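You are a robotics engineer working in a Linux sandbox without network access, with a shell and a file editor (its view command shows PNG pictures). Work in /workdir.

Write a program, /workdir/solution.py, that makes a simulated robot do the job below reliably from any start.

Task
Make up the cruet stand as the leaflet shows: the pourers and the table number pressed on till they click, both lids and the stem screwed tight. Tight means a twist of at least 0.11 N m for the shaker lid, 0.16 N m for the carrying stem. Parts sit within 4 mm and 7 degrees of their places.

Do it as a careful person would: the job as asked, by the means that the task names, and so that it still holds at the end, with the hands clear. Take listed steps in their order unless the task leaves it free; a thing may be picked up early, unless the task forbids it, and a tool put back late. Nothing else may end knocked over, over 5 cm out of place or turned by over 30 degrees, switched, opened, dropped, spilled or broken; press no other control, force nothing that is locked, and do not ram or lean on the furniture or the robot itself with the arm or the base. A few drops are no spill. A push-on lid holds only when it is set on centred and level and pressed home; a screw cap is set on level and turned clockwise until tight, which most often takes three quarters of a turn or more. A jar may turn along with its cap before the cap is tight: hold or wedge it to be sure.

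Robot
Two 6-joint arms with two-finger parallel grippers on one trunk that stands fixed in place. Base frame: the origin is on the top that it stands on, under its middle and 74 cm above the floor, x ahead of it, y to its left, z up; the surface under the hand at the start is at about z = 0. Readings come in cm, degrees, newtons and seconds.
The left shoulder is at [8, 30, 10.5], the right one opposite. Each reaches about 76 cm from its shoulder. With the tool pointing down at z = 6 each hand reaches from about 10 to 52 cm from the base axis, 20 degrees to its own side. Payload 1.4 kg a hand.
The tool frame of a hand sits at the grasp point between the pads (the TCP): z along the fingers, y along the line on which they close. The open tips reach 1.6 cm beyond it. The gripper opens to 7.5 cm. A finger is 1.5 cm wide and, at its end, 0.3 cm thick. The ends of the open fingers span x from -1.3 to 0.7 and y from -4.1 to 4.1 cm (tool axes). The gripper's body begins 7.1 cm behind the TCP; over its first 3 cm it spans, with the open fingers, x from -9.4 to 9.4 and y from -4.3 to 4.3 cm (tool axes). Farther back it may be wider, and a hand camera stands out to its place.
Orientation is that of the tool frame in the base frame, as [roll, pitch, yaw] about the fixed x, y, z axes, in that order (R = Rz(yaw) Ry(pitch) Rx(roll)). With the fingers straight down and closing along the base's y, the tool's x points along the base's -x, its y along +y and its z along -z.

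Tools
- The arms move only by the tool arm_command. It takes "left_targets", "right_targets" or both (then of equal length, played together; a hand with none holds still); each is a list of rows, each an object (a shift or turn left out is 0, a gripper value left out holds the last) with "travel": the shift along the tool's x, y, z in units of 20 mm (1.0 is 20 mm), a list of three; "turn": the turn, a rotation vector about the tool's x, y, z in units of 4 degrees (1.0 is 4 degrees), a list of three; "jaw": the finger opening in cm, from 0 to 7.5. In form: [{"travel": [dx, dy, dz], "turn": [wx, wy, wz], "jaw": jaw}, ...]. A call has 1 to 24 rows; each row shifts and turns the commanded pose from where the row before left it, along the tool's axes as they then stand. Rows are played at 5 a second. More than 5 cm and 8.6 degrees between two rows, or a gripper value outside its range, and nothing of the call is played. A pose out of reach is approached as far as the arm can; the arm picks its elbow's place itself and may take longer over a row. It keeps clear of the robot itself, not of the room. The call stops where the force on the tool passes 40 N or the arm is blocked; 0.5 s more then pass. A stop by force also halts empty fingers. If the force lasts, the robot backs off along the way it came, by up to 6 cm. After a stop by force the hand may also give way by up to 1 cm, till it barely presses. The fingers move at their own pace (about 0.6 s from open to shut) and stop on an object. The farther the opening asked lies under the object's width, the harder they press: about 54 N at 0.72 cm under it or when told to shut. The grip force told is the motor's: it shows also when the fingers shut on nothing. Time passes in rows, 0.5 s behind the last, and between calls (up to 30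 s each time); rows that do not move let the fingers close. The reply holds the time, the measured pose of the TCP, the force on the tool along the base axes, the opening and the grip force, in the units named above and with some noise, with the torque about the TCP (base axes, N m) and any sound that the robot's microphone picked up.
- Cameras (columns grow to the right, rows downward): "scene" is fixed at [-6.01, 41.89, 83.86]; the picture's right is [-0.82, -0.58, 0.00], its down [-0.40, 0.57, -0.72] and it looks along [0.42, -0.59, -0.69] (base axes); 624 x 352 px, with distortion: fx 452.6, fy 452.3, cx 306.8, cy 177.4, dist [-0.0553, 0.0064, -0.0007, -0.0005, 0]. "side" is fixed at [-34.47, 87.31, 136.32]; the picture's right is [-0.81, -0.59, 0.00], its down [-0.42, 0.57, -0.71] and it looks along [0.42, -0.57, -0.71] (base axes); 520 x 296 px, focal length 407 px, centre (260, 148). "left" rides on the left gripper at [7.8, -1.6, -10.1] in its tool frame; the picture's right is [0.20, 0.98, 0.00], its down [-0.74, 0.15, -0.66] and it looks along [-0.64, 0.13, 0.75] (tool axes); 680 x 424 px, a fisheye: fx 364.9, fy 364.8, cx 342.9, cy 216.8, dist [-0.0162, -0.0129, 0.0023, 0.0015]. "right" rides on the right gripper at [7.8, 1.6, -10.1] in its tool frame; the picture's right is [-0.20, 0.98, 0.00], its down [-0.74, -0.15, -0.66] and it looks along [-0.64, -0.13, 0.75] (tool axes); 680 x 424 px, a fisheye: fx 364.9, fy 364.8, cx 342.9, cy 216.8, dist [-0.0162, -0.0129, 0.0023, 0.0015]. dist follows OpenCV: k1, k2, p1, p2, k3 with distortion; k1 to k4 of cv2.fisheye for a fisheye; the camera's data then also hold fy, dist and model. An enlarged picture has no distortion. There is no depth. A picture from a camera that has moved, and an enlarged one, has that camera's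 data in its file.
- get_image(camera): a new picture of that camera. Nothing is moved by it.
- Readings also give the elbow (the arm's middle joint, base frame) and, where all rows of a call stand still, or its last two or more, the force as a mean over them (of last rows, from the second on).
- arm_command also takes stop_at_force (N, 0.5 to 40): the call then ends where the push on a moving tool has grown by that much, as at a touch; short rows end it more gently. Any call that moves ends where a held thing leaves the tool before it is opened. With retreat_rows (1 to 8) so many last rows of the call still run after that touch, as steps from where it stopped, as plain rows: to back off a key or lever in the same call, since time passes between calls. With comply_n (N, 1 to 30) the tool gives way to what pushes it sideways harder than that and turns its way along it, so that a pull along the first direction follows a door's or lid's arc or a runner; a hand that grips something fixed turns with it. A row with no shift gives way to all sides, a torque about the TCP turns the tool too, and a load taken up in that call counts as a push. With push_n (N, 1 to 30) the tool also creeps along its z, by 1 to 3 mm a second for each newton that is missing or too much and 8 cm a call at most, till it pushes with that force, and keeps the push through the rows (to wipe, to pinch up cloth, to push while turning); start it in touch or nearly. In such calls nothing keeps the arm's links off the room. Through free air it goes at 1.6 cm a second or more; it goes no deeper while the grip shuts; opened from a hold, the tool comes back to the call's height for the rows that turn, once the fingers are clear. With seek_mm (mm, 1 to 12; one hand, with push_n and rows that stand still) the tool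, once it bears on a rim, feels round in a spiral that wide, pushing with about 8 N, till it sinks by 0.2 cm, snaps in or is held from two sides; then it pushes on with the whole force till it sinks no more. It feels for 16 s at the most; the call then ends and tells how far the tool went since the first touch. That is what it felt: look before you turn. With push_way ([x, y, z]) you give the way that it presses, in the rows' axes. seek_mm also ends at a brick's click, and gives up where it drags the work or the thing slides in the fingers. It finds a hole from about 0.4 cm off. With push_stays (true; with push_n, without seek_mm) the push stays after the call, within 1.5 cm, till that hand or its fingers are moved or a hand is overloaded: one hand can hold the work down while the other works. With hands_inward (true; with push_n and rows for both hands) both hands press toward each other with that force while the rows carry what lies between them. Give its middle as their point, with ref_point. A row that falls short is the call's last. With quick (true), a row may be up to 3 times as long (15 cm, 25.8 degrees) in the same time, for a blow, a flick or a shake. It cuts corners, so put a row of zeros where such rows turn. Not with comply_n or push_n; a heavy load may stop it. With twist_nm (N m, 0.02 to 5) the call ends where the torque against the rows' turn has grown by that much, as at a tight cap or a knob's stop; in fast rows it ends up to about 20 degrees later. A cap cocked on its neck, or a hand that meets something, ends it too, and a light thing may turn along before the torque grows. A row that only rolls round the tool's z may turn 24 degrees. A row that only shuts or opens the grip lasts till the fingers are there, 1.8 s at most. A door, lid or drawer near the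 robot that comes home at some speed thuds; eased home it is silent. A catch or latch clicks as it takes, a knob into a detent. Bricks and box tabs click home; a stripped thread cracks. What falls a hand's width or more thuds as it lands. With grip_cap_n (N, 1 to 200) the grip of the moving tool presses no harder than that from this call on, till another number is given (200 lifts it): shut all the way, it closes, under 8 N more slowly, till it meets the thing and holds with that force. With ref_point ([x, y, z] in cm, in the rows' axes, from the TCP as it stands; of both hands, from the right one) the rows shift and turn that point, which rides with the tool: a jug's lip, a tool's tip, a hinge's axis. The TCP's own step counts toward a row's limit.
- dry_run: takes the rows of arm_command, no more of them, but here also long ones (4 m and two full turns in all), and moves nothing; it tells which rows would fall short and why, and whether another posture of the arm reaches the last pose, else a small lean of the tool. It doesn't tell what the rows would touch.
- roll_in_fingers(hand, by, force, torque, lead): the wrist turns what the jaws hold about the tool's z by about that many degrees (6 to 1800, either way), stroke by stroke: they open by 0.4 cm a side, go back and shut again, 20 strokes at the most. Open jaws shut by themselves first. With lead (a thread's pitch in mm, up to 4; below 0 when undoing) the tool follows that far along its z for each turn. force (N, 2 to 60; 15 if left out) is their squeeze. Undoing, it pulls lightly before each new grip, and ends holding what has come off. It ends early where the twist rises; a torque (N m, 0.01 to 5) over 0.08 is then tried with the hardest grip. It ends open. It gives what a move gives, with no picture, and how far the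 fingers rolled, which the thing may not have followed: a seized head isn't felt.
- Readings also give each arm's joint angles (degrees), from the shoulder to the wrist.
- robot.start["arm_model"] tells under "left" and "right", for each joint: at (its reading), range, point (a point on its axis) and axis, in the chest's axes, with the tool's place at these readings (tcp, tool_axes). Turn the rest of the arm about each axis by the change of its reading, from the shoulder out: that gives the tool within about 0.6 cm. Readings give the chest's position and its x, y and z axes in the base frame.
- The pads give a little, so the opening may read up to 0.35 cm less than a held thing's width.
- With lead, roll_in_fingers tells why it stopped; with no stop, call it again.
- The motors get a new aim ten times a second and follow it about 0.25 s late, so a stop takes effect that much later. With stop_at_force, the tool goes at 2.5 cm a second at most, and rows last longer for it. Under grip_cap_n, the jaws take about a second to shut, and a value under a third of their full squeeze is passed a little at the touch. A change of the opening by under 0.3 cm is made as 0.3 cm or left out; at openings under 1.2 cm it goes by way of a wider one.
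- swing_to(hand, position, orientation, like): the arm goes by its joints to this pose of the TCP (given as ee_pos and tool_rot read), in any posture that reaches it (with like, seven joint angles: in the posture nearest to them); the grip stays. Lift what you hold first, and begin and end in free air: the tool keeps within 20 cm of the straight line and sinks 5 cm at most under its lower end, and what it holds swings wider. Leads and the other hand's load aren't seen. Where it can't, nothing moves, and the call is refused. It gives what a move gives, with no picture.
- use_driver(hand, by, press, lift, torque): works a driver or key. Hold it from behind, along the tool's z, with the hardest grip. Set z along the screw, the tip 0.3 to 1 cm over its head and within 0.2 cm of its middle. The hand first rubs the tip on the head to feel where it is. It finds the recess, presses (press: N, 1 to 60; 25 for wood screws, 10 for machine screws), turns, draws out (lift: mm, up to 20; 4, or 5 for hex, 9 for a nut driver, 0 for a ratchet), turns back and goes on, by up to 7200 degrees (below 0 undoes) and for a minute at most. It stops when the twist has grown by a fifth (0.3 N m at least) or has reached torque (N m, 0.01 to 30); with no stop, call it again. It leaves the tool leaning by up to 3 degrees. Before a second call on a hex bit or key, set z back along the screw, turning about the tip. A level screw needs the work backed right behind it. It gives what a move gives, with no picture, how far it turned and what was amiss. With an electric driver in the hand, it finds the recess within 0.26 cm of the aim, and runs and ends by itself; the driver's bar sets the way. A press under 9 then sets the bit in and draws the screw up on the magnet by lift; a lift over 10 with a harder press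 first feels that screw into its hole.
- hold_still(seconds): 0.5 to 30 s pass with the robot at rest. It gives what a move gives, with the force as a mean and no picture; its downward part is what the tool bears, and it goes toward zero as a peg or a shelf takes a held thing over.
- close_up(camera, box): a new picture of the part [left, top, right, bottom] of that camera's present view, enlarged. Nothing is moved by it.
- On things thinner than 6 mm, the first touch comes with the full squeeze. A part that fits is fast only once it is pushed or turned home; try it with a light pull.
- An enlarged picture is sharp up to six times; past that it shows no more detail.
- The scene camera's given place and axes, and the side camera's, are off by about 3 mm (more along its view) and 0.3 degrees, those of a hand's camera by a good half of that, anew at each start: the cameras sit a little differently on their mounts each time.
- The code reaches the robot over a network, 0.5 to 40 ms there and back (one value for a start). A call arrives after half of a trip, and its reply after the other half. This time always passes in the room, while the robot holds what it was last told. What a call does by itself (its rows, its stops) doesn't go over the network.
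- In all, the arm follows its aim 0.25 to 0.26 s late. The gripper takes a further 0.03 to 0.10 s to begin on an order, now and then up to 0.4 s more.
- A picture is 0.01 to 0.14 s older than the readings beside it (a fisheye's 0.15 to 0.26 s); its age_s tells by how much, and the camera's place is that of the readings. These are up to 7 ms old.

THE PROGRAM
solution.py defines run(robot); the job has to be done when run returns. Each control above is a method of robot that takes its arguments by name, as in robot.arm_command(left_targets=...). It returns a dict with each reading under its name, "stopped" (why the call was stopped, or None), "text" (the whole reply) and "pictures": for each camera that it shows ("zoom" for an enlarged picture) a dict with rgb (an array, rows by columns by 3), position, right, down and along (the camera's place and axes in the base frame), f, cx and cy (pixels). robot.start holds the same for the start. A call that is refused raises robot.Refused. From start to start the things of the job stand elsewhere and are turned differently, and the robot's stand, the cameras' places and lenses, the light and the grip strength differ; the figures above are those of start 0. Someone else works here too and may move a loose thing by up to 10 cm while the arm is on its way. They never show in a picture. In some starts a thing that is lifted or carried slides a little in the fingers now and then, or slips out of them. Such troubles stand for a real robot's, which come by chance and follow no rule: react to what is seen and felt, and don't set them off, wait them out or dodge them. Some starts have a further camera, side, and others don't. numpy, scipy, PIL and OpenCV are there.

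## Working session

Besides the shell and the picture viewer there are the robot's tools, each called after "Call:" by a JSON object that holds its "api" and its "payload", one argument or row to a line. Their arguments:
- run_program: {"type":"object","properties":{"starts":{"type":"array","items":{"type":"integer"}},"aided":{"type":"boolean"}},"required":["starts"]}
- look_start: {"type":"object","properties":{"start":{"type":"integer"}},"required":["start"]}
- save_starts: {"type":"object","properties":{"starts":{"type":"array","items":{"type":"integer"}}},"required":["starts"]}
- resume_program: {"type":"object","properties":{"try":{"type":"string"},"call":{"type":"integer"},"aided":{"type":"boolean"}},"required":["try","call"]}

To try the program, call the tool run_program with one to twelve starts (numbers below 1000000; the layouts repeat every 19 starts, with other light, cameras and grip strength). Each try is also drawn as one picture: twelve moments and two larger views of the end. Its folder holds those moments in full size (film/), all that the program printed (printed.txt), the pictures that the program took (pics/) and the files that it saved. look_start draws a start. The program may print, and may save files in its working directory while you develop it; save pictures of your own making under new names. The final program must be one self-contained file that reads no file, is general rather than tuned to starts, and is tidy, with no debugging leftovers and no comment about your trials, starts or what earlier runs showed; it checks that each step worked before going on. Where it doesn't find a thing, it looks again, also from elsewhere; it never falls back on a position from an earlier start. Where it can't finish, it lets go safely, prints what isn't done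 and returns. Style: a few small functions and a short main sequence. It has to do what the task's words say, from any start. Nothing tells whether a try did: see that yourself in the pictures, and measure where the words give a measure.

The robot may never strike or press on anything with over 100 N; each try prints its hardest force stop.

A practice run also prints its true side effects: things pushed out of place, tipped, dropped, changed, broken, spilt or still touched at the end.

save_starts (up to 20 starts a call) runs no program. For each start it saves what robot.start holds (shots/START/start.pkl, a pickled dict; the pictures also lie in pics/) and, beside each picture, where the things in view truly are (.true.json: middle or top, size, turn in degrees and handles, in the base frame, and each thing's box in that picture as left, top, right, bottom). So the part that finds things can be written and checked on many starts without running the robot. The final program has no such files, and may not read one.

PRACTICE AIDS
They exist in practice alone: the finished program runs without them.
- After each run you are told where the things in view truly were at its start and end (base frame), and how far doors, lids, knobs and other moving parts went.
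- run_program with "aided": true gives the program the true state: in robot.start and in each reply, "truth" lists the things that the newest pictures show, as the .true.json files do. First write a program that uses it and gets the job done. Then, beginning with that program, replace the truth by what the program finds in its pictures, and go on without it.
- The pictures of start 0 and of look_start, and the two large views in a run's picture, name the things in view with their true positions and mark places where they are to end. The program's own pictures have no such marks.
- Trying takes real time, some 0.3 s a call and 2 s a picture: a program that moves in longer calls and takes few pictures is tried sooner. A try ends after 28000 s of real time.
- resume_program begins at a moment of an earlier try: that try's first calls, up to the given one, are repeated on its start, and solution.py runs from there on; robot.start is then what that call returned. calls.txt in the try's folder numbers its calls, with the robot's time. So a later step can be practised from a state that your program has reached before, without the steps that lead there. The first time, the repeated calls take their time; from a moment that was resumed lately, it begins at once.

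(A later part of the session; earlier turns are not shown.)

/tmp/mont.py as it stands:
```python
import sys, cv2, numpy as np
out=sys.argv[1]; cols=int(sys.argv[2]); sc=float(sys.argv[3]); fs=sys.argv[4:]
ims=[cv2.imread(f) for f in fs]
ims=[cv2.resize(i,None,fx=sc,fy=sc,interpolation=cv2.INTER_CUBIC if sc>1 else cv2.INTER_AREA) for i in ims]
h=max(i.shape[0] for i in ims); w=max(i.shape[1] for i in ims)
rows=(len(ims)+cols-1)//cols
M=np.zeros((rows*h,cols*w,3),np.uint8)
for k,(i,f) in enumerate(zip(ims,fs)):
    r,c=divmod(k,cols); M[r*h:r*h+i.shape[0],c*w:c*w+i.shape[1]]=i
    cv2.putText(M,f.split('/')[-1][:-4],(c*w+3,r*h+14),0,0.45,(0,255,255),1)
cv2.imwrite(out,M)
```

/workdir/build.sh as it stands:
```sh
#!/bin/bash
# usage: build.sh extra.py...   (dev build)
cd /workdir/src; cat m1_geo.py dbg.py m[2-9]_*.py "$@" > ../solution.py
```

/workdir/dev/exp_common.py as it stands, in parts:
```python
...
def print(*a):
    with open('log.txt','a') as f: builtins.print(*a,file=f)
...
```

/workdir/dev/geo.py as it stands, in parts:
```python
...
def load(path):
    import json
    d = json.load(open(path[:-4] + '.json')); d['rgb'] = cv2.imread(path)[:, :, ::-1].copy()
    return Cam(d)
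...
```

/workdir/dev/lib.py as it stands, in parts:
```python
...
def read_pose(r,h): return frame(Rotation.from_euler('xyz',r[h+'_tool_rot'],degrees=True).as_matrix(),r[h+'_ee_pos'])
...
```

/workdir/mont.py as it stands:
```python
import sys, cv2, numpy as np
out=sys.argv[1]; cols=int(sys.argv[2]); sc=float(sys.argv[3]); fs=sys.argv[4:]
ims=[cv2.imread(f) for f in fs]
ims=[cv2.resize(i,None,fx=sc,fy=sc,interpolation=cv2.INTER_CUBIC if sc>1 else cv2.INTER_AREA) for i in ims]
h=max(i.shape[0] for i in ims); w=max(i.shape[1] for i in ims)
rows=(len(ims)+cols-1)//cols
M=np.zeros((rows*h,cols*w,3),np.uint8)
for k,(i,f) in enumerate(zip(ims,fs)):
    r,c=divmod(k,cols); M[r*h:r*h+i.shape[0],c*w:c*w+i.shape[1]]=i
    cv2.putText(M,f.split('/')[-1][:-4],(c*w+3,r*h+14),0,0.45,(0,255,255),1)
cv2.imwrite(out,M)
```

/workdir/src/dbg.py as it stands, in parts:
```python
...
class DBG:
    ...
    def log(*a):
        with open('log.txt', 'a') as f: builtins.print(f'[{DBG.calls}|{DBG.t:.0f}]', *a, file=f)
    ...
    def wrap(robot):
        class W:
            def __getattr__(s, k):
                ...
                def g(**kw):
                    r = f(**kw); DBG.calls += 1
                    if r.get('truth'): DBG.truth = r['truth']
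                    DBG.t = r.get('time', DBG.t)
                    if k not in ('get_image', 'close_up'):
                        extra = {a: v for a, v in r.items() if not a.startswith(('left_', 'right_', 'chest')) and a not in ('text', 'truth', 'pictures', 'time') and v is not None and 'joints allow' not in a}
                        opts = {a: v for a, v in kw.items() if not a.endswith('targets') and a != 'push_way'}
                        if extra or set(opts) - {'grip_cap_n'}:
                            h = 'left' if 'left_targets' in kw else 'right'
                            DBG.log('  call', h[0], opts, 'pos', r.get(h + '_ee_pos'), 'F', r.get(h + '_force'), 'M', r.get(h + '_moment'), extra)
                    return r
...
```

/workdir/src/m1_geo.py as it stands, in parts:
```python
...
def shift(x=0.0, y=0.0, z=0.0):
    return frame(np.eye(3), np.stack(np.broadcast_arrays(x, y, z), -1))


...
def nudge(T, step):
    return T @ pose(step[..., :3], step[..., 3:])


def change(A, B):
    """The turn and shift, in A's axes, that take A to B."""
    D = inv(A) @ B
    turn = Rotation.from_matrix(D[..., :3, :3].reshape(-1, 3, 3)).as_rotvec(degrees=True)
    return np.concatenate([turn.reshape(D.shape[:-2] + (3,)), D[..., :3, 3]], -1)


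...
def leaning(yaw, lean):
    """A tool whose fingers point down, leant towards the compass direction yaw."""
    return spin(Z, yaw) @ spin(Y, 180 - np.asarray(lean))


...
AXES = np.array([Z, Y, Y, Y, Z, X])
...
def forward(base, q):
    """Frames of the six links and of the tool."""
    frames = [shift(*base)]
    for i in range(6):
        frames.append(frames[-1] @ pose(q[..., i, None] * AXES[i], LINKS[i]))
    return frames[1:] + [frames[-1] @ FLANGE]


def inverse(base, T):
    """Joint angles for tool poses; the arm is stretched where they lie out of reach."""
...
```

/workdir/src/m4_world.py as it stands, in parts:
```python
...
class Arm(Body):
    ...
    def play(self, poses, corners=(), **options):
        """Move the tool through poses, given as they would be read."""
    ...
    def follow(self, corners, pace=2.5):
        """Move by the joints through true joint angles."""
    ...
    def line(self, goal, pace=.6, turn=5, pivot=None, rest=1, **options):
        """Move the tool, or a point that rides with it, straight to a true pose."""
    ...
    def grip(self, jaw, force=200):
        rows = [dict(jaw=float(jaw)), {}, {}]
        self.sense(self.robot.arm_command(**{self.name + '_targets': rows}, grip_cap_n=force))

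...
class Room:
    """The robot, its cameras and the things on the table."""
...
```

Call:
{"api": "run_program", "payload": {
  "starts": [6],
  "aided": true
}}

```text
start 6: the program crashed; ended at 214 s after 121 calls; force stops 1, the hardest at 46 N; side effects: cruets leaflet on the floor; picture: runs/010_start6/film.png
truly, at the start (base frame, cm): cruet stand base middle [38.0, -22.5, 1.3], turned -90.0 degrees; small oil cruet middle [47.0, 10.0, 5.7], turned -90.0 degrees; small vinegar cruet middle [47.0, -1.0, 5.7], turned -90.0 degrees; glazed salt shaker middle [37.5, -43.0, 3.4], turned -90.0 degrees; glazed pepper shaker middle [37.5, -51.0, 3.4], turned -90.0 degrees; toothpick holder middle [28.0, 4.5, 3.7], turned -90.0 degrees; cruet pourer middle [37.0, 10.0, 3.3], turned -90.0 degrees; cruet pourer middle [37.0, -1.0, 3.3], turned -90.0 degrees; shaker lid middle [28.5, -43.0, 1.4], turned -90.0 degrees; shaker lid middle [28.5, -51.0, 1.4], turned -90.0 degrees; carrying stem middle [47.0, -56.0, 7.6], turned -90.0 degrees; table number middle [49.0, -41.0, 1.3], turned -166.0 degrees; cruet tray middle [38.0, -50.0, 1.1], turned -90.0 degrees; cruet tray middle [38.0, 5.0, 0.9], turned -90.0 degrees; salad spinner basket middle [35.0, -100.5, 16.9], turned to -0.0 degrees (shut 0.0, open 360.0); salad spinner middle [35.9, -100.5, 18.7], turned -90.0 degrees
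truly, at the end (base frame, cm): cruet stand base middle [61.0, -21.4, 1.3], turned 54.0 degrees; small oil cruet middle [40.7, -15.9, 5.3], turned -60.0 degrees; small vinegar cruet middle [46.9, 0.8, 5.7], turned -89.0 degrees; glazed salt shaker middle [37.5, -43.0, 3.4], turned -90.0 degrees; glazed pepper shaker middle [37.5, -51.0, 3.4], turned -90.0 degrees; toothpick holder middle [27.8, 6.0, 3.7], turned -89.0 degrees; cruet pourer middle [36.7, 11.7, 3.3], turned -89.0 degrees; cruet pourer middle [36.9, 0.7, 3.3], turned -89.0 degrees; shaker lid middle [28.5, -43.0, 1.4], turned -90.0 degrees; shaker lid middle [28.5, -51.0, 1.4], turned -90.0 degrees; carrying stem middle [58.6, -19.6, 8.9], turned 157.0 degrees; table number middle [49.0, -41.0, 1.3], turned -167.0 degrees; cruet tray middle [37.8, 6.7, 0.9], turned -89.0 degrees; cruet tray middle [38.0, -50.0, 1.1], turned -90.0 degrees
truly, parts that move: salad spinner basket turns from 0 (shut) to 360 (open) degrees: -0 at the start, -0 to -0 on the way, -0 at the end
Traceback (most recent call last):
  File "solution.py", line 1064, in run
    arm = bring(room, part, seat); show('over', part, seat.on)
  File "solution.py", line 1033, in bring
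    close_on(room, arm, part, plan.lean, plan.pick); take(room, arm, part); room.look(arm.camera)
    ~~~~~~~~^^^^^^^^^^^^^^^^^^^^^^^^^^^^^^^^^^^^^^^
  File "solution.py", line 954, in close_on
    travel(room, arm, coming(aim(), [6])[0])
    ~~~~~~^^^^^^^^^^^^^^^^^^^^^^^^^^^^^^^^^^
  File "solution.py", line 839, in travel
    arm.follow(route(room, arm, goal, arm.jaw), pace=2 if arm.held else 3.5)
               ~~~~~^^^^^^^^^^^^^^^^^^^^^^^^^^
  File "solution.py", line 835, in route
    raise Trouble(f'no free way for the {arm.name} arm')
<run_path>.Trouble: no free way for the right arm
```

```bash
cd /workdir; d=$(ls -d runs/* | tail -1); echo $d; grep -v ' look ' $d/log.txt | sed 's/yaw -90.0 tilt 0//; s/stand .38.0, -22.5, 1.3.//' | cut -c1-300
```

```text
runs/010_start6
[0|0] PLAN stem 0.7513303942255057 right 35 -30.000000000000036 30.177280408477742
[7|16]   hover stem [-0.09 -0.21 -0.  ] tilt 0/0 miss [-0.32 -0.28  0.44 -0.11 -0.03 -0.09] sd [0.19 0.2  0.33 0.09 0.08 0.06]
[9|19]   gripped stem 2.69 56.6 [-0.09 -0.21 -0.  ] tilt 0/0
[20|32]   align stem [-0.13  0.09  0.09] tilt 0/0 | [-0.11  0.07  0.  ] tilt 0/0 off [-0.01  0.04  0.74] tilt 0.1 sd [0.13 0.12 0.32 0.03 0.04 0.03]
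[20|32]   ## over stem [41.0, -22.5, 10.4] yaw -30.0 tilt 0 |   |
[21|34]   ## down stem [41.1, -22.6, 9.6] yaw -30.0 tilt 0 |   |
[22|36]   call r {'push_n': 5} pos [41.44, -22.13, 14.51] F [1.2, 0.5, 4.7] M [-0.05, 0.06, -0.06] {}
[22|36]   ## pushed stem [41.0, -22.5, 9.0] yaw -30.0 tilt 0 |   |
[23|39]   call r {'twist_nm': 0.2, 'push_n': 5} pos [41.39, -22.14, 14.46] F [-3.3, -0.7, 5.2] M [-0.19, 0.05, 0.01] {}
[23|39]   ## turned stem [41.0, -22.5, 9.0] yaw -59.0 tilt 0 |   |
[24|42]   call r {'twist_nm': 0.2, 'push_n': 5} pos [41.29, -22.31, 14.27] F [-4.2, 0.9, 9.1] M [-0.02, 0.19, 0.04] {}
[24|42]   ## turned stem [41.0, -22.5, 8.9] yaw -88.0 tilt 0 |   |
[26|45]   ## open stem [41.0, -22.5, 8.9] yaw -89.0 tilt 0 |   |
[32|54]   call r {'twist_nm': 0.2, 'push_n': 5} pos [41.73, -22.15, 12.7] F [-3.0, -0.1, 6.8] M [-0.04, 0.22, 0.06] {}
[32|54]   ## turned stem [41.0, -22.5, 8.9] yaw -118.0 tilt 0 |   |
[33|57]   call r {'twist_nm': 0.2, 'push_n': 5} pos [41.55, -22.34, 12.51] F [-2.3, -0.8, 11.3] M [0.07, 0.33, 0.06] {}
[33|57]   ## turned stem [41.0, -22.5, 8.9] yaw -149.0 tilt 0 |   |
[35|59]   ## open stem [41.0, -22.5, 8.9] yaw -149.0 tilt 0 |   |
[38|68]   call r {'twist_nm': 0.2, 'push_n': 5} pos [42.4, -22.01, 10.65] F [2.5, -0.2, 8.2] M [-0.16, 0.63, 0.07] {}
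[38|68]   ## turned stem [41.1, -22.5, 8.9] yaw -180.0 tilt 0 | stand [38.1, -22.5, 1.3]  |
[39|70]   call r {'twist_nm': 0.2, 'push_n': 5} pos [42.21, -22.56, 10.46] F [-1.7, -1.9, 8.1] M [-0.02, 0.35, 0.07] {}
[39|70]   ## turned stem [41.1, -22.5, 8.9] yaw 149.0 tilt 0 | stand [38.1, -22.5, 1.3]  |
[41|73]   call r {'grip_cap_n': 200} pos [42.27, -22.69, 10.56] F [-0.5, 0.1, 0.9] M [-0.06, -0.01, 0.02] {'right hand out of reach, approached as far as the arm can': "row 1 (row 1: the arm can't take that pose from this posture; short by 0.0 cm and 3.0 degrees)"}
[41|73]   ## open stem [41.1, -22.5, 8.9] yaw 149.0 tilt 0 | stand [38.1, -22.5, 1.3]  |
[44|82]   call r {'twist_nm': 0.2, 'push_n': 5} pos [43.12, -21.95, 9.82] F [-6.1, -6.2, 5.9] M [0.35, -0.32, 0.15] {}
[44|82]   ## turned stem [41.5, -22.5, 9.0] yaw 143.0 tilt 2 | stand [38.2, -22.5, 1.5] yaw -90.0 tilt 2 |
[45|85]   call r {'twist_nm': 0.2, 'push_n': 5} pos [43.18, -22.59, 9.51] F [-2.6, -12.9, 6.0] M [0.92, 0.2, 0.24] {}
[45|85]   ## turned stem [42.0, -22.5, 8.9] yaw 110.0 tilt 0 | stand [39.0, -22.9, 1.3] yaw -84.0 tilt 0 |
[47|88]   ## open stem [42.0, -22.5, 8.9] yaw 98.0 tilt 0 | stand [39.0, -22.9, 1.3] yaw -84.0 tilt 0 |
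[50|97]   call r {'twist_nm': 0.2, 'push_n': 5} pos [44.96, -21.85, 8.71] F [-5.5, -7.6, 8.0] M [0.13, -0.18, 0.17] {}
[50|97]   ## turned stem [43.8, -22.4, 9.1] yaw 130.0 tilt 6 | stand [40.1, -23.2, 1.9] yaw -77.0 tilt 6 |
[51|100]   call r {'twist_nm': 0.2, 'push_n': 5} pos [44.32, -22.07, 8.24] F [-0.5, -12.8, 6.0] M [0.67, -0.41, 0.13] {}
[51|100]   ## turned stem [43.6, -22.2, 9.0] yaw 95.0 tilt 3 | stand [40.3, -23.1, 1.6] yaw -75.0 tilt 3 |
[53|103]   ## open stem [43.2, -22.4, 8.9] yaw 75.0 tilt 0 | stand [40.2, -23.2, 1.3] yaw -75.0 tilt 0 |
[56|112]   call r {'twist_nm': 0.2, 'push_n': 5} pos [48.56, -21.2, 8.69] F [0.1, 1.0, 0.2] M [0.18, -0.32, -0.05] {'stopped': 'stopped in row 8 (right hand): the torque grew by the amount asked; the commanded pose is now the measured one', 'stopped in row 8 (right hand)': 'the torque grew by the am
[56|112]   ## turned stem [46.8, -21.3, 9.2] yaw 102.0 tilt 8 | stand [43.1, -22.7, 2.0] yaw -69.0 tilt 7 |
[57|116]   call r {'twist_nm': 0.2, 'push_n': 5} pos [47.96, -21.72, 8.02] F [-0.1, -11.1, 5.2] M [0.78, -0.1, 0.22] {}
[57|116]   ## turned stem [46.8, -21.3, 8.9] yaw 66.0 tilt 2 | stand [43.9, -22.8, 1.5] yaw -62.0 tilt 1 |
[59|118]   ## open stem [46.6, -21.3, 8.9] yaw 47.0 tilt 0 | stand [43.9, -22.7, 1.3] yaw -62.0 tilt 0 |
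[62|127]   call r {'twist_nm': 0.2, 'push_n': 5} pos [54.09, -19.85, 7.6] F [5.6, -6.5, 5.1] M [0.41, 0.5, 0.21] {}
[62|127]   ## turned stem [52.6, -20.5, 8.9] yaw 68.0 tilt 0 | stand [52.0, -23.4, 1.3] yaw -12.0 tilt 0 |
[63|129]   call r {'twist_nm': 0.2, 'push_n': 5} pos [53.22, -17.86, 7.17] F [7.7, -8.6, 6.2] M [0.37, 0.62, 0.12] {}
[63|129]   ## turned stem [52.1, -17.7, 8.9] yaw 38.0 tilt 1 | stand [52.1, -20.8, 1.4] yaw -1.0 tilt 1 |
[65|132]   ## open stem [52.1, -17.9, 8.9] yaw 38.0 tilt 0 | stand [52.1, -20.9, 1.3] yaw 0.0 tilt 0 |
[68|138]   call r {'twist_nm': 0.2, 'push_n': 5} pos [53.85, -17.39, 6.78] F [-4.2, -0.1, 4.2] M [-0.84, 0.5, -0.34] {'stopped': 'stopped in row 3 (right hand): the torque grew by the amount asked; the commanded pose is now the measured one', 'stopped in row 3 (right hand)': 'the torque grew by the 
[68|138]   ## turned stem [53.0, -18.5, 9.0] yaw 77.0 tilt 1 | stand [53.0, -21.4, 1.4] yaw 1.0 tilt 1 |
[69|138]   call r {'twist_nm': 0.2, 'push_n': 5} pos [53.91, -17.63, 6.71] F [2.0, 0.2, -0.5] M [-0.07, 0.16, -0.01] {'stopped': 'stopped in row 2 (right hand): the torque grew by the amount asked; the commanded pose is now the measured one', 'stopped in row 2 (right hand)': 'the torque grew by the 
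[69|138]   ## turned stem [53.0, -18.9, 8.9] yaw 76.0 tilt 0 | stand [53.1, -21.9, 1.3] yaw 1.0 tilt 0 |
[71|141]   ## open stem [53.0, -18.9, 8.9] yaw 76.0 tilt 0 | stand [53.1, -21.9, 1.3] yaw 1.0 tilt 0 |
[72|145]   call r {} pos [58.92, -18.66, 9.73] F [-3.4, 0.4, 0.0] M [-0.02, -0.02, -0.04] {'stopped': 'stopped in row 16 (right hand): the force on the tool passed its limit at 46 N (the readings are from after the stop); the commanded pose is now the measured one', 'heard': 'thud', 'stops so far': 
[73|146]   call r {'grip_cap_n': 200} pos [59.23, -19.7, 7.45] F [-3.2, -2.8, -0.3] M [-0.02, -0.93, -0.52] {'stops so far': '1, the hardest at 46 N'}
[74|150]   call r {'twist_nm': 0.2, 'push_n': 5} pos [57.66, -18.76, 7.65] F [6.7, -0.2, 4.3] M [-0.59, 0.15, 0.15] {'stops so far': '1, the hardest at 46 N'}
[74|150]   ## turned stem [56.9, -20.9, 8.9] yaw 98.0 tilt 0 | stand [58.9, -23.2, 1.3] yaw 42.0 tilt 0 |
[75|153]   call r {'twist_nm': 0.2, 'push_n': 5} pos [54.74, -18.63, 7.96] F [9.3, -2.4, 4.0] M [-0.63, 0.52, 0.2] {'stops so far': '1, the hardest at 46 N'}
[75|153]   ## turned stem [53.3, -20.1, 8.8] yaw 67.0 tilt 0 | stand [55.9, -21.6, 1.3] yaw 59.0 tilt 0 |
[76|154]   call r {} pos [54.73, -18.62, 7.96] F [9.4, -2.3, 4.5] M [-0.61, 0.43, 0.18] {'stops so far': '1, the hardest at 46 N'}
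[77|155]   call r {'grip_cap_n': 200} pos [53.66, -17.73, 6.64] F [5.4, -2.6, 4.8] M [-0.35, 0.81, 0.4] {'stops so far': '1, the hardest at 46 N'}
[77|155]   ## open stem [53.3, -20.1, 8.8] yaw 67.0 tilt 0 | stand [55.9, -21.6, 1.3] yaw 59.0 tilt 0 |
[78|159]   call r {} pos [55.87, -16.17, 6.02] F [-15.4, 1.8, 9.1] M [-0.56, -0.78, -0.79] {'stops so far': '1, the hardest at 46 N'}
[79|160]   call r {'grip_cap_n': 200} pos [57.98, -18.01, 6.81] F [-8.5, -4.5, 11.1] M [-0.63, -0.85, -1.06] {'stops so far': '1, the hardest at 46 N'}
[80|161]   call r {'twist_nm': 0.2, 'push_n': 5} pos [58.22, -17.92, 6.62] F [-2.0, 2.5, 2.1] M [-0.58, -0.12, -0.55] {'stopped': 'stopped in row 4 (right hand): the torque grew by the amount asked; the commanded pose is now the measured one', 'stops so far': '1, the hardest at 46 N', 'stopped in ro
[80|161]   ## turned stem [58.5, -19.5, 9.3] yaw 159.0 tilt 3 | stand [60.7, -21.0, 1.6] yaw 57.0 tilt 3 |
[81|162]   call r {'twist_nm': 0.2, 'push_n': 5} pos [58.68, -18.01, 6.46] F [-7.5, 3.0, -0.2] M [-0.14, -0.29, -0.41] {'stopped': 'stopped in row 2 (right hand): the torque grew by the amount asked; the commanded pose is now the measured one', 'stops so far': '1, the hardest at 46 N', 'stopped in r
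[81|162]   ## turned stem [58.8, -19.5, 9.1] yaw 157.0 tilt 2 | stand [61.0, -21.3, 1.5] yaw 54.0 tilt 1 |
[82|163]   call r {} pos [58.68, -18.01, 6.51] F [-3.7, 1.2, -0.8] M [-0.14, -0.32, -0.31] {'stops so far': '1, the hardest at 46 N'}
[83|164]   call r {'grip_cap_n': 200} pos [58.42, -18.03, 6.63] F [-1.5, 0.6, 0.3] M [-0.06, -0.02, -0.07] {'stops so far': '1, the hardest at 46 N'}
[83|164]   ## open stem [58.6, -19.6, 8.9] yaw 157.0 tilt 0 | stand [61.0, -21.4, 1.3] yaw 54.0 tilt 0 |
[84|166]   call r {'grip_cap_n': 200} pos [58.48, -17.92, 6.62] F [1.2, 0.3, 0.0] M [-0.01, 0.0, 0.0] {'stops so far': '1, the hardest at 46 N'}
[85|168]   call r {} pos [57.63, -21.92, 9.83] F [-1.8, 1.5, -0.7] M [0.01, 0.01, 0.02] {'stops so far': '1, the hardest at 46 N'}
[88|168]   ## done stem [58.6, -19.6, 8.9] yaw 157.0 tilt 0 | stand [61.0, -21.4, 1.3] yaw 54.0 tilt 0 |
[88|168] [-0.16  3.71 -6.61] tilt 36/0
[88|168] PLAN oil 1.0932888289670633 left 40 -75.00000000000003 -45.12932735186866
[89|172]   call r {} pos [31.2, -31.21, 15.04] F [1.5, 0.0, 2.1] M [0.05, -0.03, -0.01] {'stops so far': '1, the hardest at 46 N'}
[91|174]   call l {'grip_cap_n': 200} pos [31.79, 0.95, 18.27] F [0.9, 1.2, -0.1] M [0.0, 0.0, 0.01] {'stops so far': '1, the hardest at 46 N'}
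[92|177]   call l {} pos [46.21, 13.13, 10.81] F [-1.2, -0.2, -0.6] M [0.04, -0.01, 0.01] {'stops so far': '1, the hardest at 46 N'}
[94|180]   call l {} pos [46.44, 13.26, 8.37] F [-2.9, 1.4, -1.4] M [-0.01, -0.05, -0.02] {'stops so far': '1, the hardest at 46 N'}
[95|180]   hover oil [ 0.11 -1.64  0.  ] tilt 0/0 miss [-0.12  0.47  0.34  0.04 -0.15  0.07] sd [0.13 0.13 0.18 0.04 0.06 0.03]
[96|183]   call l {} pos [46.79, 12.07, 5.57] F [1.3, -0.9, 1.4] M [-0.03, 0.01, -0.04] {'stops so far': '1, the hardest at 46 N'}
[97|184]   call l {'grip_cap_n': 200} pos [46.78, 12.09, 5.4] F [1.2, 0.5, 2.0] M [0.04, 0.01, 0.05] {'stops so far': '1, the hardest at 46 N'}
[97|184]   gripped oil 4.59 56.8 [ 0.01 -1.64  0.  ] tilt 0/0
[98|186]   call l {} pos [46.38, 12.24, 7.78] F [0.2, -0.1, -2.6] M [-0.01, 0.0, -0.03] {'stops so far': '1, the hardest at 46 N'}
[100|192]   call l {} pos [47.87, -1.29, 19.41] F [-0.4, 0.2, -1.5] M [0.01, 0.03, -0.04] {'stops so far': '1, the hardest at 46 N'}
[101|195]   call l {} pos [41.9, -13.52, 9.91] F [-0.9, 2.2, -3.6] M [0.01, 0.04, -0.02] {'stops so far': '1, the hardest at 46 N'}
[105|198]   call l {} pos [40.87, -15.43, 8.12] F [2.5, -0.7, -1.9] M [0.05, -0.03, 0.0] {'stops so far': '1, the hardest at 46 N'}
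[108|198]   align oil [ 0.06 -0.3  -0.15] tilt 1/1 | [-23.18  -1.03   0.01] tilt 0/0 off [0.04 0.13 0.23] tilt 1.0 sd [0.19 0.2  0.26 0.06 0.05 0.04]
[109|202]   call l {} pos [40.79, -15.46, 8.69] F [1.6, -1.9, -1.1] M [0.02, 0.01, 0.0] {'stops so far': '1, the hardest at 46 N'}
[112|202]   align oil [ 0.06 -0.25 -0.23] tilt 0/0 | [-23.18  -1.03   0.01] tilt 0/0 off [-0.07  0.    0.75] tilt 0.2 sd [0.16 0.17 0.26 0.06 0.05 0.04]
[112|202]   ## over oil [40.7, -16.0, 8.8] yaw -60.0 tilt 0 | stand [61.0, -21.4, 1.3] yaw 54.0 tilt 0 |
[113|205]   call l {} pos [40.7, -15.46, 6.51] F [-0.6, -0.8, -2.1] M [0.05, -0.01, 0.01] {'stops so far': '1, the hardest at 46 N'}
[113|205]   ## down oil [40.6, -15.9, 6.6] yaw -60.0 tilt 0 | stand [61.0, -21.4, 1.3] yaw 54.0 tilt 0 |
[114|207]   call l {'grip_cap_n': 200} pos [40.98, -15.85, 7.03] F [0.9, -1.7, -0.7] M [0.04, 0.05, -0.02] {'stops so far': '1, the hardest at 46 N'}
[115|208]   call l {} pos [39.54, -14.43, 11.41] F [-4.5, 4.6, -2.0] M [-0.06, -0.1, -0.06] {'stops so far': '1, the hardest at 46 N'}
[118|208]   ## done oil [40.7, -15.9, 5.3] yaw -60.0 tilt 0 | stand [61.0, -21.4, 1.3] yaw 54.0 tilt 0 |
[118|208] [ 0.34 -0.93  0.77] tilt 1/0
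[118|208] PLAN first pourer 1.5808553013333315 right 35 2.4549925100411762 16.99461583691219
[119|212]   call l {} pos [37.1, -5.28, 20.63] F [0.9, -1.6, 0.7] M [0.02, -0.03, 0.0] {'stops so far': '1, the hardest at 46 N'}
[121|214]   call r {'grip_cap_n': 200} pos [31.07, -31.24, 15.04] F [0.2, 0.7, 0.6] M [0.02, 0.0, 0.01] {'stops so far': '1, the hardest at 46 N'}
```

```bash
cd /workdir; r=runs/010_start6; grep ' look ' $r/log.txt | sed -n '12,18p' | cut -c1-150; grep -o "stopped in row 8.*" $r/log.txt | head -1| cut -c1-700; python mont.py pics/a.png 2 1.0 $r/v013_left.jpg $r/v016_left.jpg; sed -n 22,27p $r/calls.txt | cut -c1-200
```

```text
[18|32] look 12 right |u|=4.0 stand:0.69/28 cruet_tray:0.75/58 shaker_tray:0.66/28 oil:0.67/55 vinegar:0.47/70 stem:0.58/113 first_pourer:0.54/32 seco
[19|32] look 13 left |u|=3.9 stand:0.32/320 shaker_tray:0.40/74 salt:0.62/35 stem:0.42/78 leaflet:0.67/27
[20|32] look 14 scene |u|=1.9 stand:0.44/364 shaker_tray:0.88/16 stem:0.54/83 leaflet:0.92/9 f:0.02/8 f:0.70/40
[27|45] look 15 right |u|=4.2 stand:0.70/96 shaker_tray:0.85/114 salt:0.70/52 pepper:0.77/31 stem:0.56/118 first_lid:0.42/10 second_lid:0.37/9 leaflet
[28|45] look 16 left |u|=3.0 stand:0.35/336 shaker_tray:0.58/39 salt:0.57/22 stem:0.21/74 leaflet:0.69/25
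[29|45] look 17 scene |u|=2.2 stand:0.40/298 shaker_tray:0.89/12 stem:0.38/87 leaflet:0.92/7 f:0.15/9
[86|168] look 18 right |u|=4.1 cruet_tray:0.83/15 oil:0.53/26 vinegar:0.37/58 holder:0.15/8 stem:0.18/42 first_pourer:0.20/21 second_pourer:0.28/19 le
stopped in row 8 (right hand): the torque grew by the amount asked; the commanded pose is now the measured one', 'stopped in row 8 (right hand)': 'the torque grew by the amount asked; the commanded pose is now the measured one'}
22 35.8 s arm_command
23 38.9 s arm_command
24 42.0 s arm_command
25 43.0 s arm_command
26 44.7 s arm_command
27 44.7 s get_image
```

View /workdir/pics/a.png

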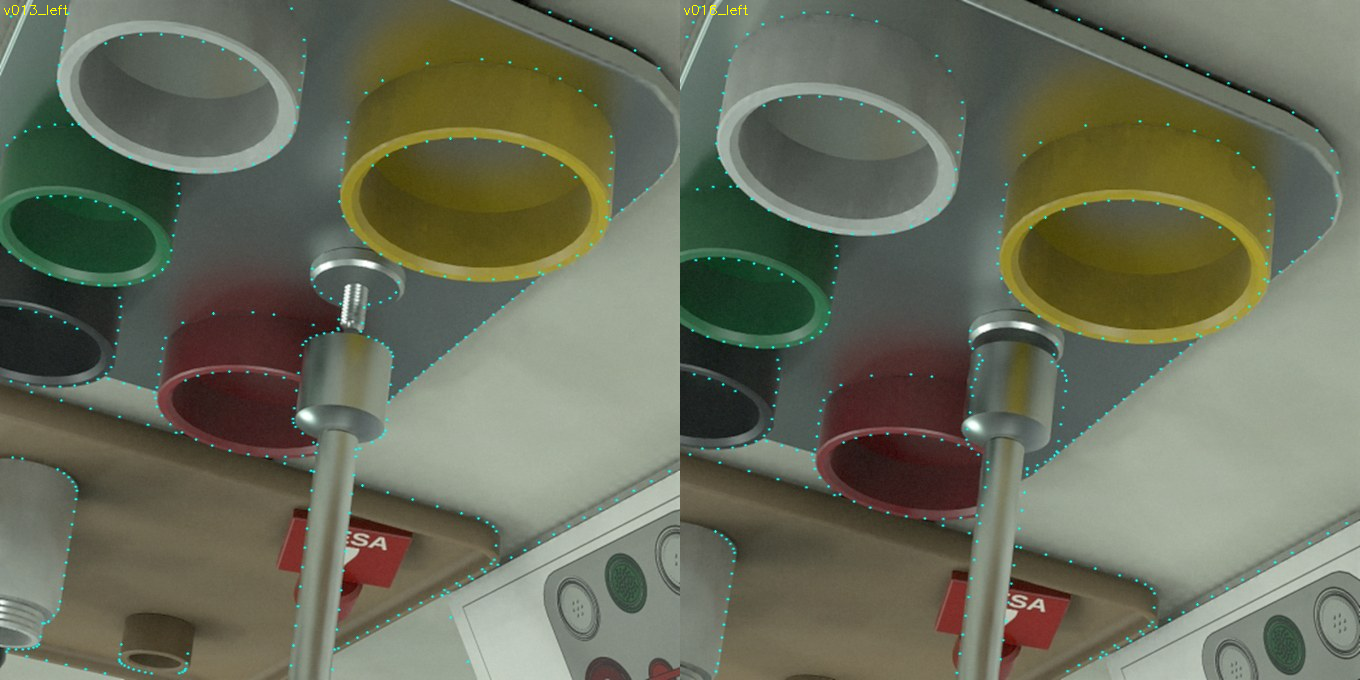

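```bash
cd /workdir/dev; cat e4.py; cat > t.py <<'E'
exec(open('lib.py').read())
R=pickle.load(open('../runs/008_start6/rec.pkl','rb')); print(len(R),type(R[0]),[type(x) for x in R[0]] if not isinstance(R[0],dict) else R[0].keys())
E
python t.py
```

```text
def run(robot):
    A=Arm(robot,'right'); rec=[]
    A.go(down(0,20,(24,-20,12)),0)
    def note(tag): rec.append((tag,A.cmd.copy(),{k:v for k,v in A.last.items() if k.startswith('right')}))
    for yaw,lean in ((0,0),(30,40),(90,-20)):
        T=down(yaw,lean,(27,-8-0*yaw,4)) if False else down(yaw,lean,(26,-18,4))
        A.go(shift(0,0,5)@T); A.go(T)
        for k in range(16):
            A.go(shift(0,0,-.5)@A.cmd); note((yaw,lean))
            if A.last['right_force'][2]>22 or A.last['stopped']: break
        A.go(T); A.go(shift(0,0,5)@T)
    T=down(0,20,(26,-18,4)); A.go(T)
    d=(T[:3,:3].T@[0,0,-1])
    print('touch'); A.call([{'travel':(d*.25).tolist()}]*10,stop_at_force=4); print(A.last['text'][-900:])
    print('zero'); A.call([{}]*2)
    print('push'); A.call([{}]*15,push_n=15,push_way=d.tolist()); print(A.last['text'][-900:])
    print('zero'); A.call([{}]*2)
    print('up'); A.call([{'travel':(-d*.5).tolist()}]*4)
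    pickle.dump(rec,open('rec.pkl','wb'))
29 <class 'tuple'> [<class 'tuple'>, <class 'numpy.ndarray'>, <class 'dict'>]
```

```bash
cd /workdir/dev; cat > t.py <<'E'
exec(open('lib.py').read())
R=pickle.load(open('../runs/008_start6/rec.pkl','rb')); b=np.array([6,-30,10.5]); D=[];Tq=[]
for tag,cmd,r in R:
    T=read_pose(r,'right'); q=inverse(b,T); d=inverse(b,cmd)-q; F=np.array(r['right_force']); M=np.array(r['right_moment'])
    tau=np.array([(L[:3,:3]@a)@(M+np.cross((T[:3,3]-L[:3,3])/100,F)) for L,a in zip(forward(b,q),AXES)])
    D.append(d);Tq.append(tau)
    if len(D)%2: print(tag,d,tau,F,M)
D=np.array(D);Tq=np.array(Tq)
for j in range(6): 
    k=np.polyfit(D[:,j],-Tq[:,j],1); print(j,k, np.degrees(k[0]), np.std(np.polyval(k,D[:,j])+Tq[:,j]).round(2))
E
python t.py
```

```text
(0, 0) [-0.32  0.59 -0.26 -0.2   0.18 -0.22] [-0.24 -0.34 -0.22  0.26 -0.12 -0.05] [ 0.2 -1.1  2.2] [-0.03  0.1   0.  ]
(0, 0) [-0.14  0.26 -0.05 -0.08  0.18 -0.14] [-0.06 -0.04  0.01  0.09 -0.02  0.02] [-0.1 -0.2  0.4] [-0.02  0.02 -0.03]
(0, 0) [-0.15  0.1   0.12 -0.09  0.18 -0.15] [ 0.33 -0.6   0.09  0.63  0.27  0.  ] [-2.6  0.1  3.5] [ 0.02 -0.05  0.  ]
(0, 0) [-0.45  1.11  1.45 -2.43  0.18 -0.25] [ 0.03 -2.42 -2.54  0.08  0.16  0.  ] [ 1.3  0.8 10.8] [-0.07 -0.01  0.03]
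(0, 0) [-0.27  2.22  2.57 -4.65  0.18 -0.17] [ 0.02 -3.65 -3.27  0.55  0.26  0.04] [ 0.1  0.3 16.8] [-0.06 -0.09 -0.03]
(0, 0) [-0.12  3.44  3.57 -6.91  0.04 -0.02] [-0.02 -5.48 -5.46  0.38  0.36  0.06] [ 2.1  1.2 24.7] [-0.12 -0.07 -0.01]
(30, 40) [-0.1   0.11  0.3  -0.61  0.16 -0.08] [ 0.13 -0.17 -0.    0.2   0.08  0.05] [-1.8 -0.3  1.4] [-0.01  0.   -0.03]
(30, 40) [-0.46  0.63  1.22 -1.96  0.37 -0.2 ] [-0.28 -1.44 -2.22 -0.42 -0.18 -0.05] [-0.9 -2.1  8.3] [-0.05  0.18  0.03]
(30, 40) [-0.34  2.11  2.61 -5.02  0.25 -0.19] [ 0.02 -3.51 -3.87  0.28 -0.02  0.01] [-11.2  -6.5  22.6] [-0.12  0.19 -0.03]
(90, -20) [-0.18  0.35 -0.18  0.13 -0.28 -0.29] [ 0.09 -0.41 -0.2   0.32  0.01  0.08] [-0.7  0.4  2.4] [-0.03  0.06 -0.07]
(90, -20) [-0.25  0.54 -0.11 -0.2  -0.35 -0.28] [-0.07 -0.03  0.08  0.13 -0.04 -0.02] [ 0.  -0.4  0.4] [0.   0.04 0.01]
(90, -20) [-0.27  0.84  0.33 -0.92 -0.33 -0.2 ] [ 0.03 -1.14 -1.11  0.1  -0.26 -0.03] [1.  0.9 4.8] [ 0.09  0.03 -0.03]
(90, -20) [-0.31  1.93  1.27 -2.77 -0.14 -0.29] [ 0.34 -2.44 -1.76  0.84 -0.4   0.03] [-0.5  1.6 11.5] [ 0.09  0.07 -0.04]
(90, -20) [-0.81  3.04  2.02 -4.78  0.47 -0.42] [ 0.97 -3.57 -3.01  0.88 -0.43 -0.01] [-0.7  4.5 16.3] [ 0.08  0.12 -0.01]
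(90, -20) [-1.24  4.06  2.76 -6.96  1.09 -0.72] [ 1.95 -5.32 -4.41  1.3  -0.32  0.1 ] [-3.   8.1 24.1] [ 0.16  0.11 -0.03]
0 [1.39 0.3 ] 79.65610443506168 0.29
1 [ 1.39 -0.  ] 79.48424521306968 0.46
2 [1.33 0.17] 76.4207112744895 0.36
3 [ 0.12 -0.09] 6.592792562166121 0.3
4 [0.17 0.01] 9.630408474244234 0.2
5 [0.09 0.01] 5.19090964637296 0.04
```

```bash
cd /workdir/src; cat > x2.py <<'E'
def run(robot):
    room = Room(DBG.wrap(robot)); arm = room.arms[1]; rec = []
    K = np.radians([80, 80, 80, 10, 10, 10])
    arm.grip(0)
    for yaw, lean in ((10, 40), (-30, 30), (70, 35), (20, 60)):
        T = shift(25, -15 if yaw > 0 else -22, 4.5) @ leaning(yaw, lean)
        if lean == 60: T = shift(29, -7.0, 6) @ leaning(yaw+20, 50)
        arm.follow([inverse(arm.base, shift(z=8) @ T), inverse(arm.base, T)])
        arm.line(shift(z=-6) @ arm.T, stop_at_force=3)
        q0, T0 = arm.read.copy(), arm.given.copy(); aim = T0
        J = np.array([np.r_[np.cross(L[:3, :3] @ a, T0[:3, 3] + 1.6 * T0[:3, 2] - L[:3, 3]) / 100, L[:3, :3] @ a] for L, a in zip(forward(arm.base, q0), AXES)])
        for f in (0, 4, 8, 12, 16, 20, 24, 16, 8, 0):
            new = forward(arm.base, q0 + J @ [0, 0, -f, 0, 0, 0] / K)[-1]
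            arm.given = aim; r = arm.play(np.array([nudge(aim, change(aim, new) * s) for s in (.25, .5, .75, 1, 1, 1, 1)])); aim = new
            DBG.log(yaw, lean, f, 'F', r['right_force'], 'M', r['right_moment'], 'moved', arm.given[:3, 3] - T0[:3, 3], 'dq', arm.read - q0, 'off', inverse(arm.base, aim) - arm.read)
            rec.append(((yaw, lean), aim, {k: v for k, v in r.items() if k.startswith('right')}))
        arm.line(shift(z=8) @ T, pace=2)
    pickle.dump(rec, open('rec.pkl', 'wb'))
E
cd ..; ./build.sh x2.py; sed -i "s/and 'joints allow' not in a}/and 'joints allow' not in a and not a.startswith(('stops so', 'stopped in'))}/" src/dbg.py; ./build.sh x2.py
```

```text
(no output)
```

Call:
{"api": "run_program", "payload": {
  "starts": [6]
}}

```text
start 6: the program ran to its end; ended at 112 s after 55 calls; force stops 0; side effects: none; picture: runs/011_start6/film.png
truly, at the start (base frame, cm): cruet stand base middle [38.0, -22.5, 1.3], turned -90.0 degrees; small oil cruet middle [47.0, 10.0, 5.7], turned -90.0 degrees; small vinegar cruet middle [47.0, -1.0, 5.7], turned -90.0 degrees; glazed salt shaker middle [37.5, -43.0, 3.4], turned -90.0 degrees; glazed pepper shaker middle [37.5, -51.0, 3.4], turned -90.0 degrees; toothpick holder middle [28.0, 4.5, 3.7], turned -90.0 degrees; cruet pourer middle [37.0, 10.0, 3.3], turned -90.0 degrees; cruet pourer middle [37.0, -1.0, 3.3], turned -90.0 degrees; shaker lid middle [28.5, -43.0, 1.4], turned -90.0 degrees; shaker lid middle [28.5, -51.0, 1.4], turned -90.0 degrees; carrying stem middle [47.0, -56.0, 7.6], turned -90.0 degrees; table number middle [49.0, -41.0, 1.3], turned -166.0 degrees; cruet tray middle [38.0, -50.0, 1.1], turned -90.0 degrees; cruet tray middle [38.0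, 5.0, 0.9], turned -90.0 degrees; salad spinner basket middle [35.0, -100.5, 16.9], turned to -0.0 degrees (shut 0.0, open 360.0); salad spinner middle [35.9, -100.5, 18.7], turned -90.0 degrees
truly, at the end (base frame, cm): cruet stand base middle [38.0, -22.5, 1.3], turned -90.0 degrees; small oil cruet middle [47.0, 10.0, 5.7], turned -90.0 degrees; small vinegar cruet middle [47.0, -1.0, 5.7], turned -90.0 degrees; glazed salt shaker middle [37.5, -43.0, 3.4], turned -90.0 degrees; glazed pepper shaker middle [37.5, -51.0, 3.4], turned -90.0 degrees; toothpick holder middle [28.0, 4.5, 3.7], turned -90.0 degrees; cruet pourer middle [37.0, 10.0, 3.3], turned -90.0 degrees; cruet pourer middle [37.0, -1.0, 3.3], turned -90.0 degrees; shaker lid middle [28.5, -43.0, 1.4], turned -90.0 degrees; shaker lid middle [28.5, -51.0, 1.4], turned -90.0 degrees; carrying stem middle [47.0, -56.0, 7.6], turned -90.0 degrees; table number middle [49.0, -41.0, 1.3], turned -166.0 degrees; cruet tray middle [38.0, 5.0, 0.9], turned -90.0 degrees; leaflet middle [64.5, -22.5, 13.3], turned -90.0 degrees; cruet tray middle [38.0, -50.0, 1.1], turned -90.0 degrees
truly, parts that move: salad spinner basket turns from 0 (shut) to 360 (open) degrees: -0 at the start, -0 to -0 on the way, -0 at the end
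```

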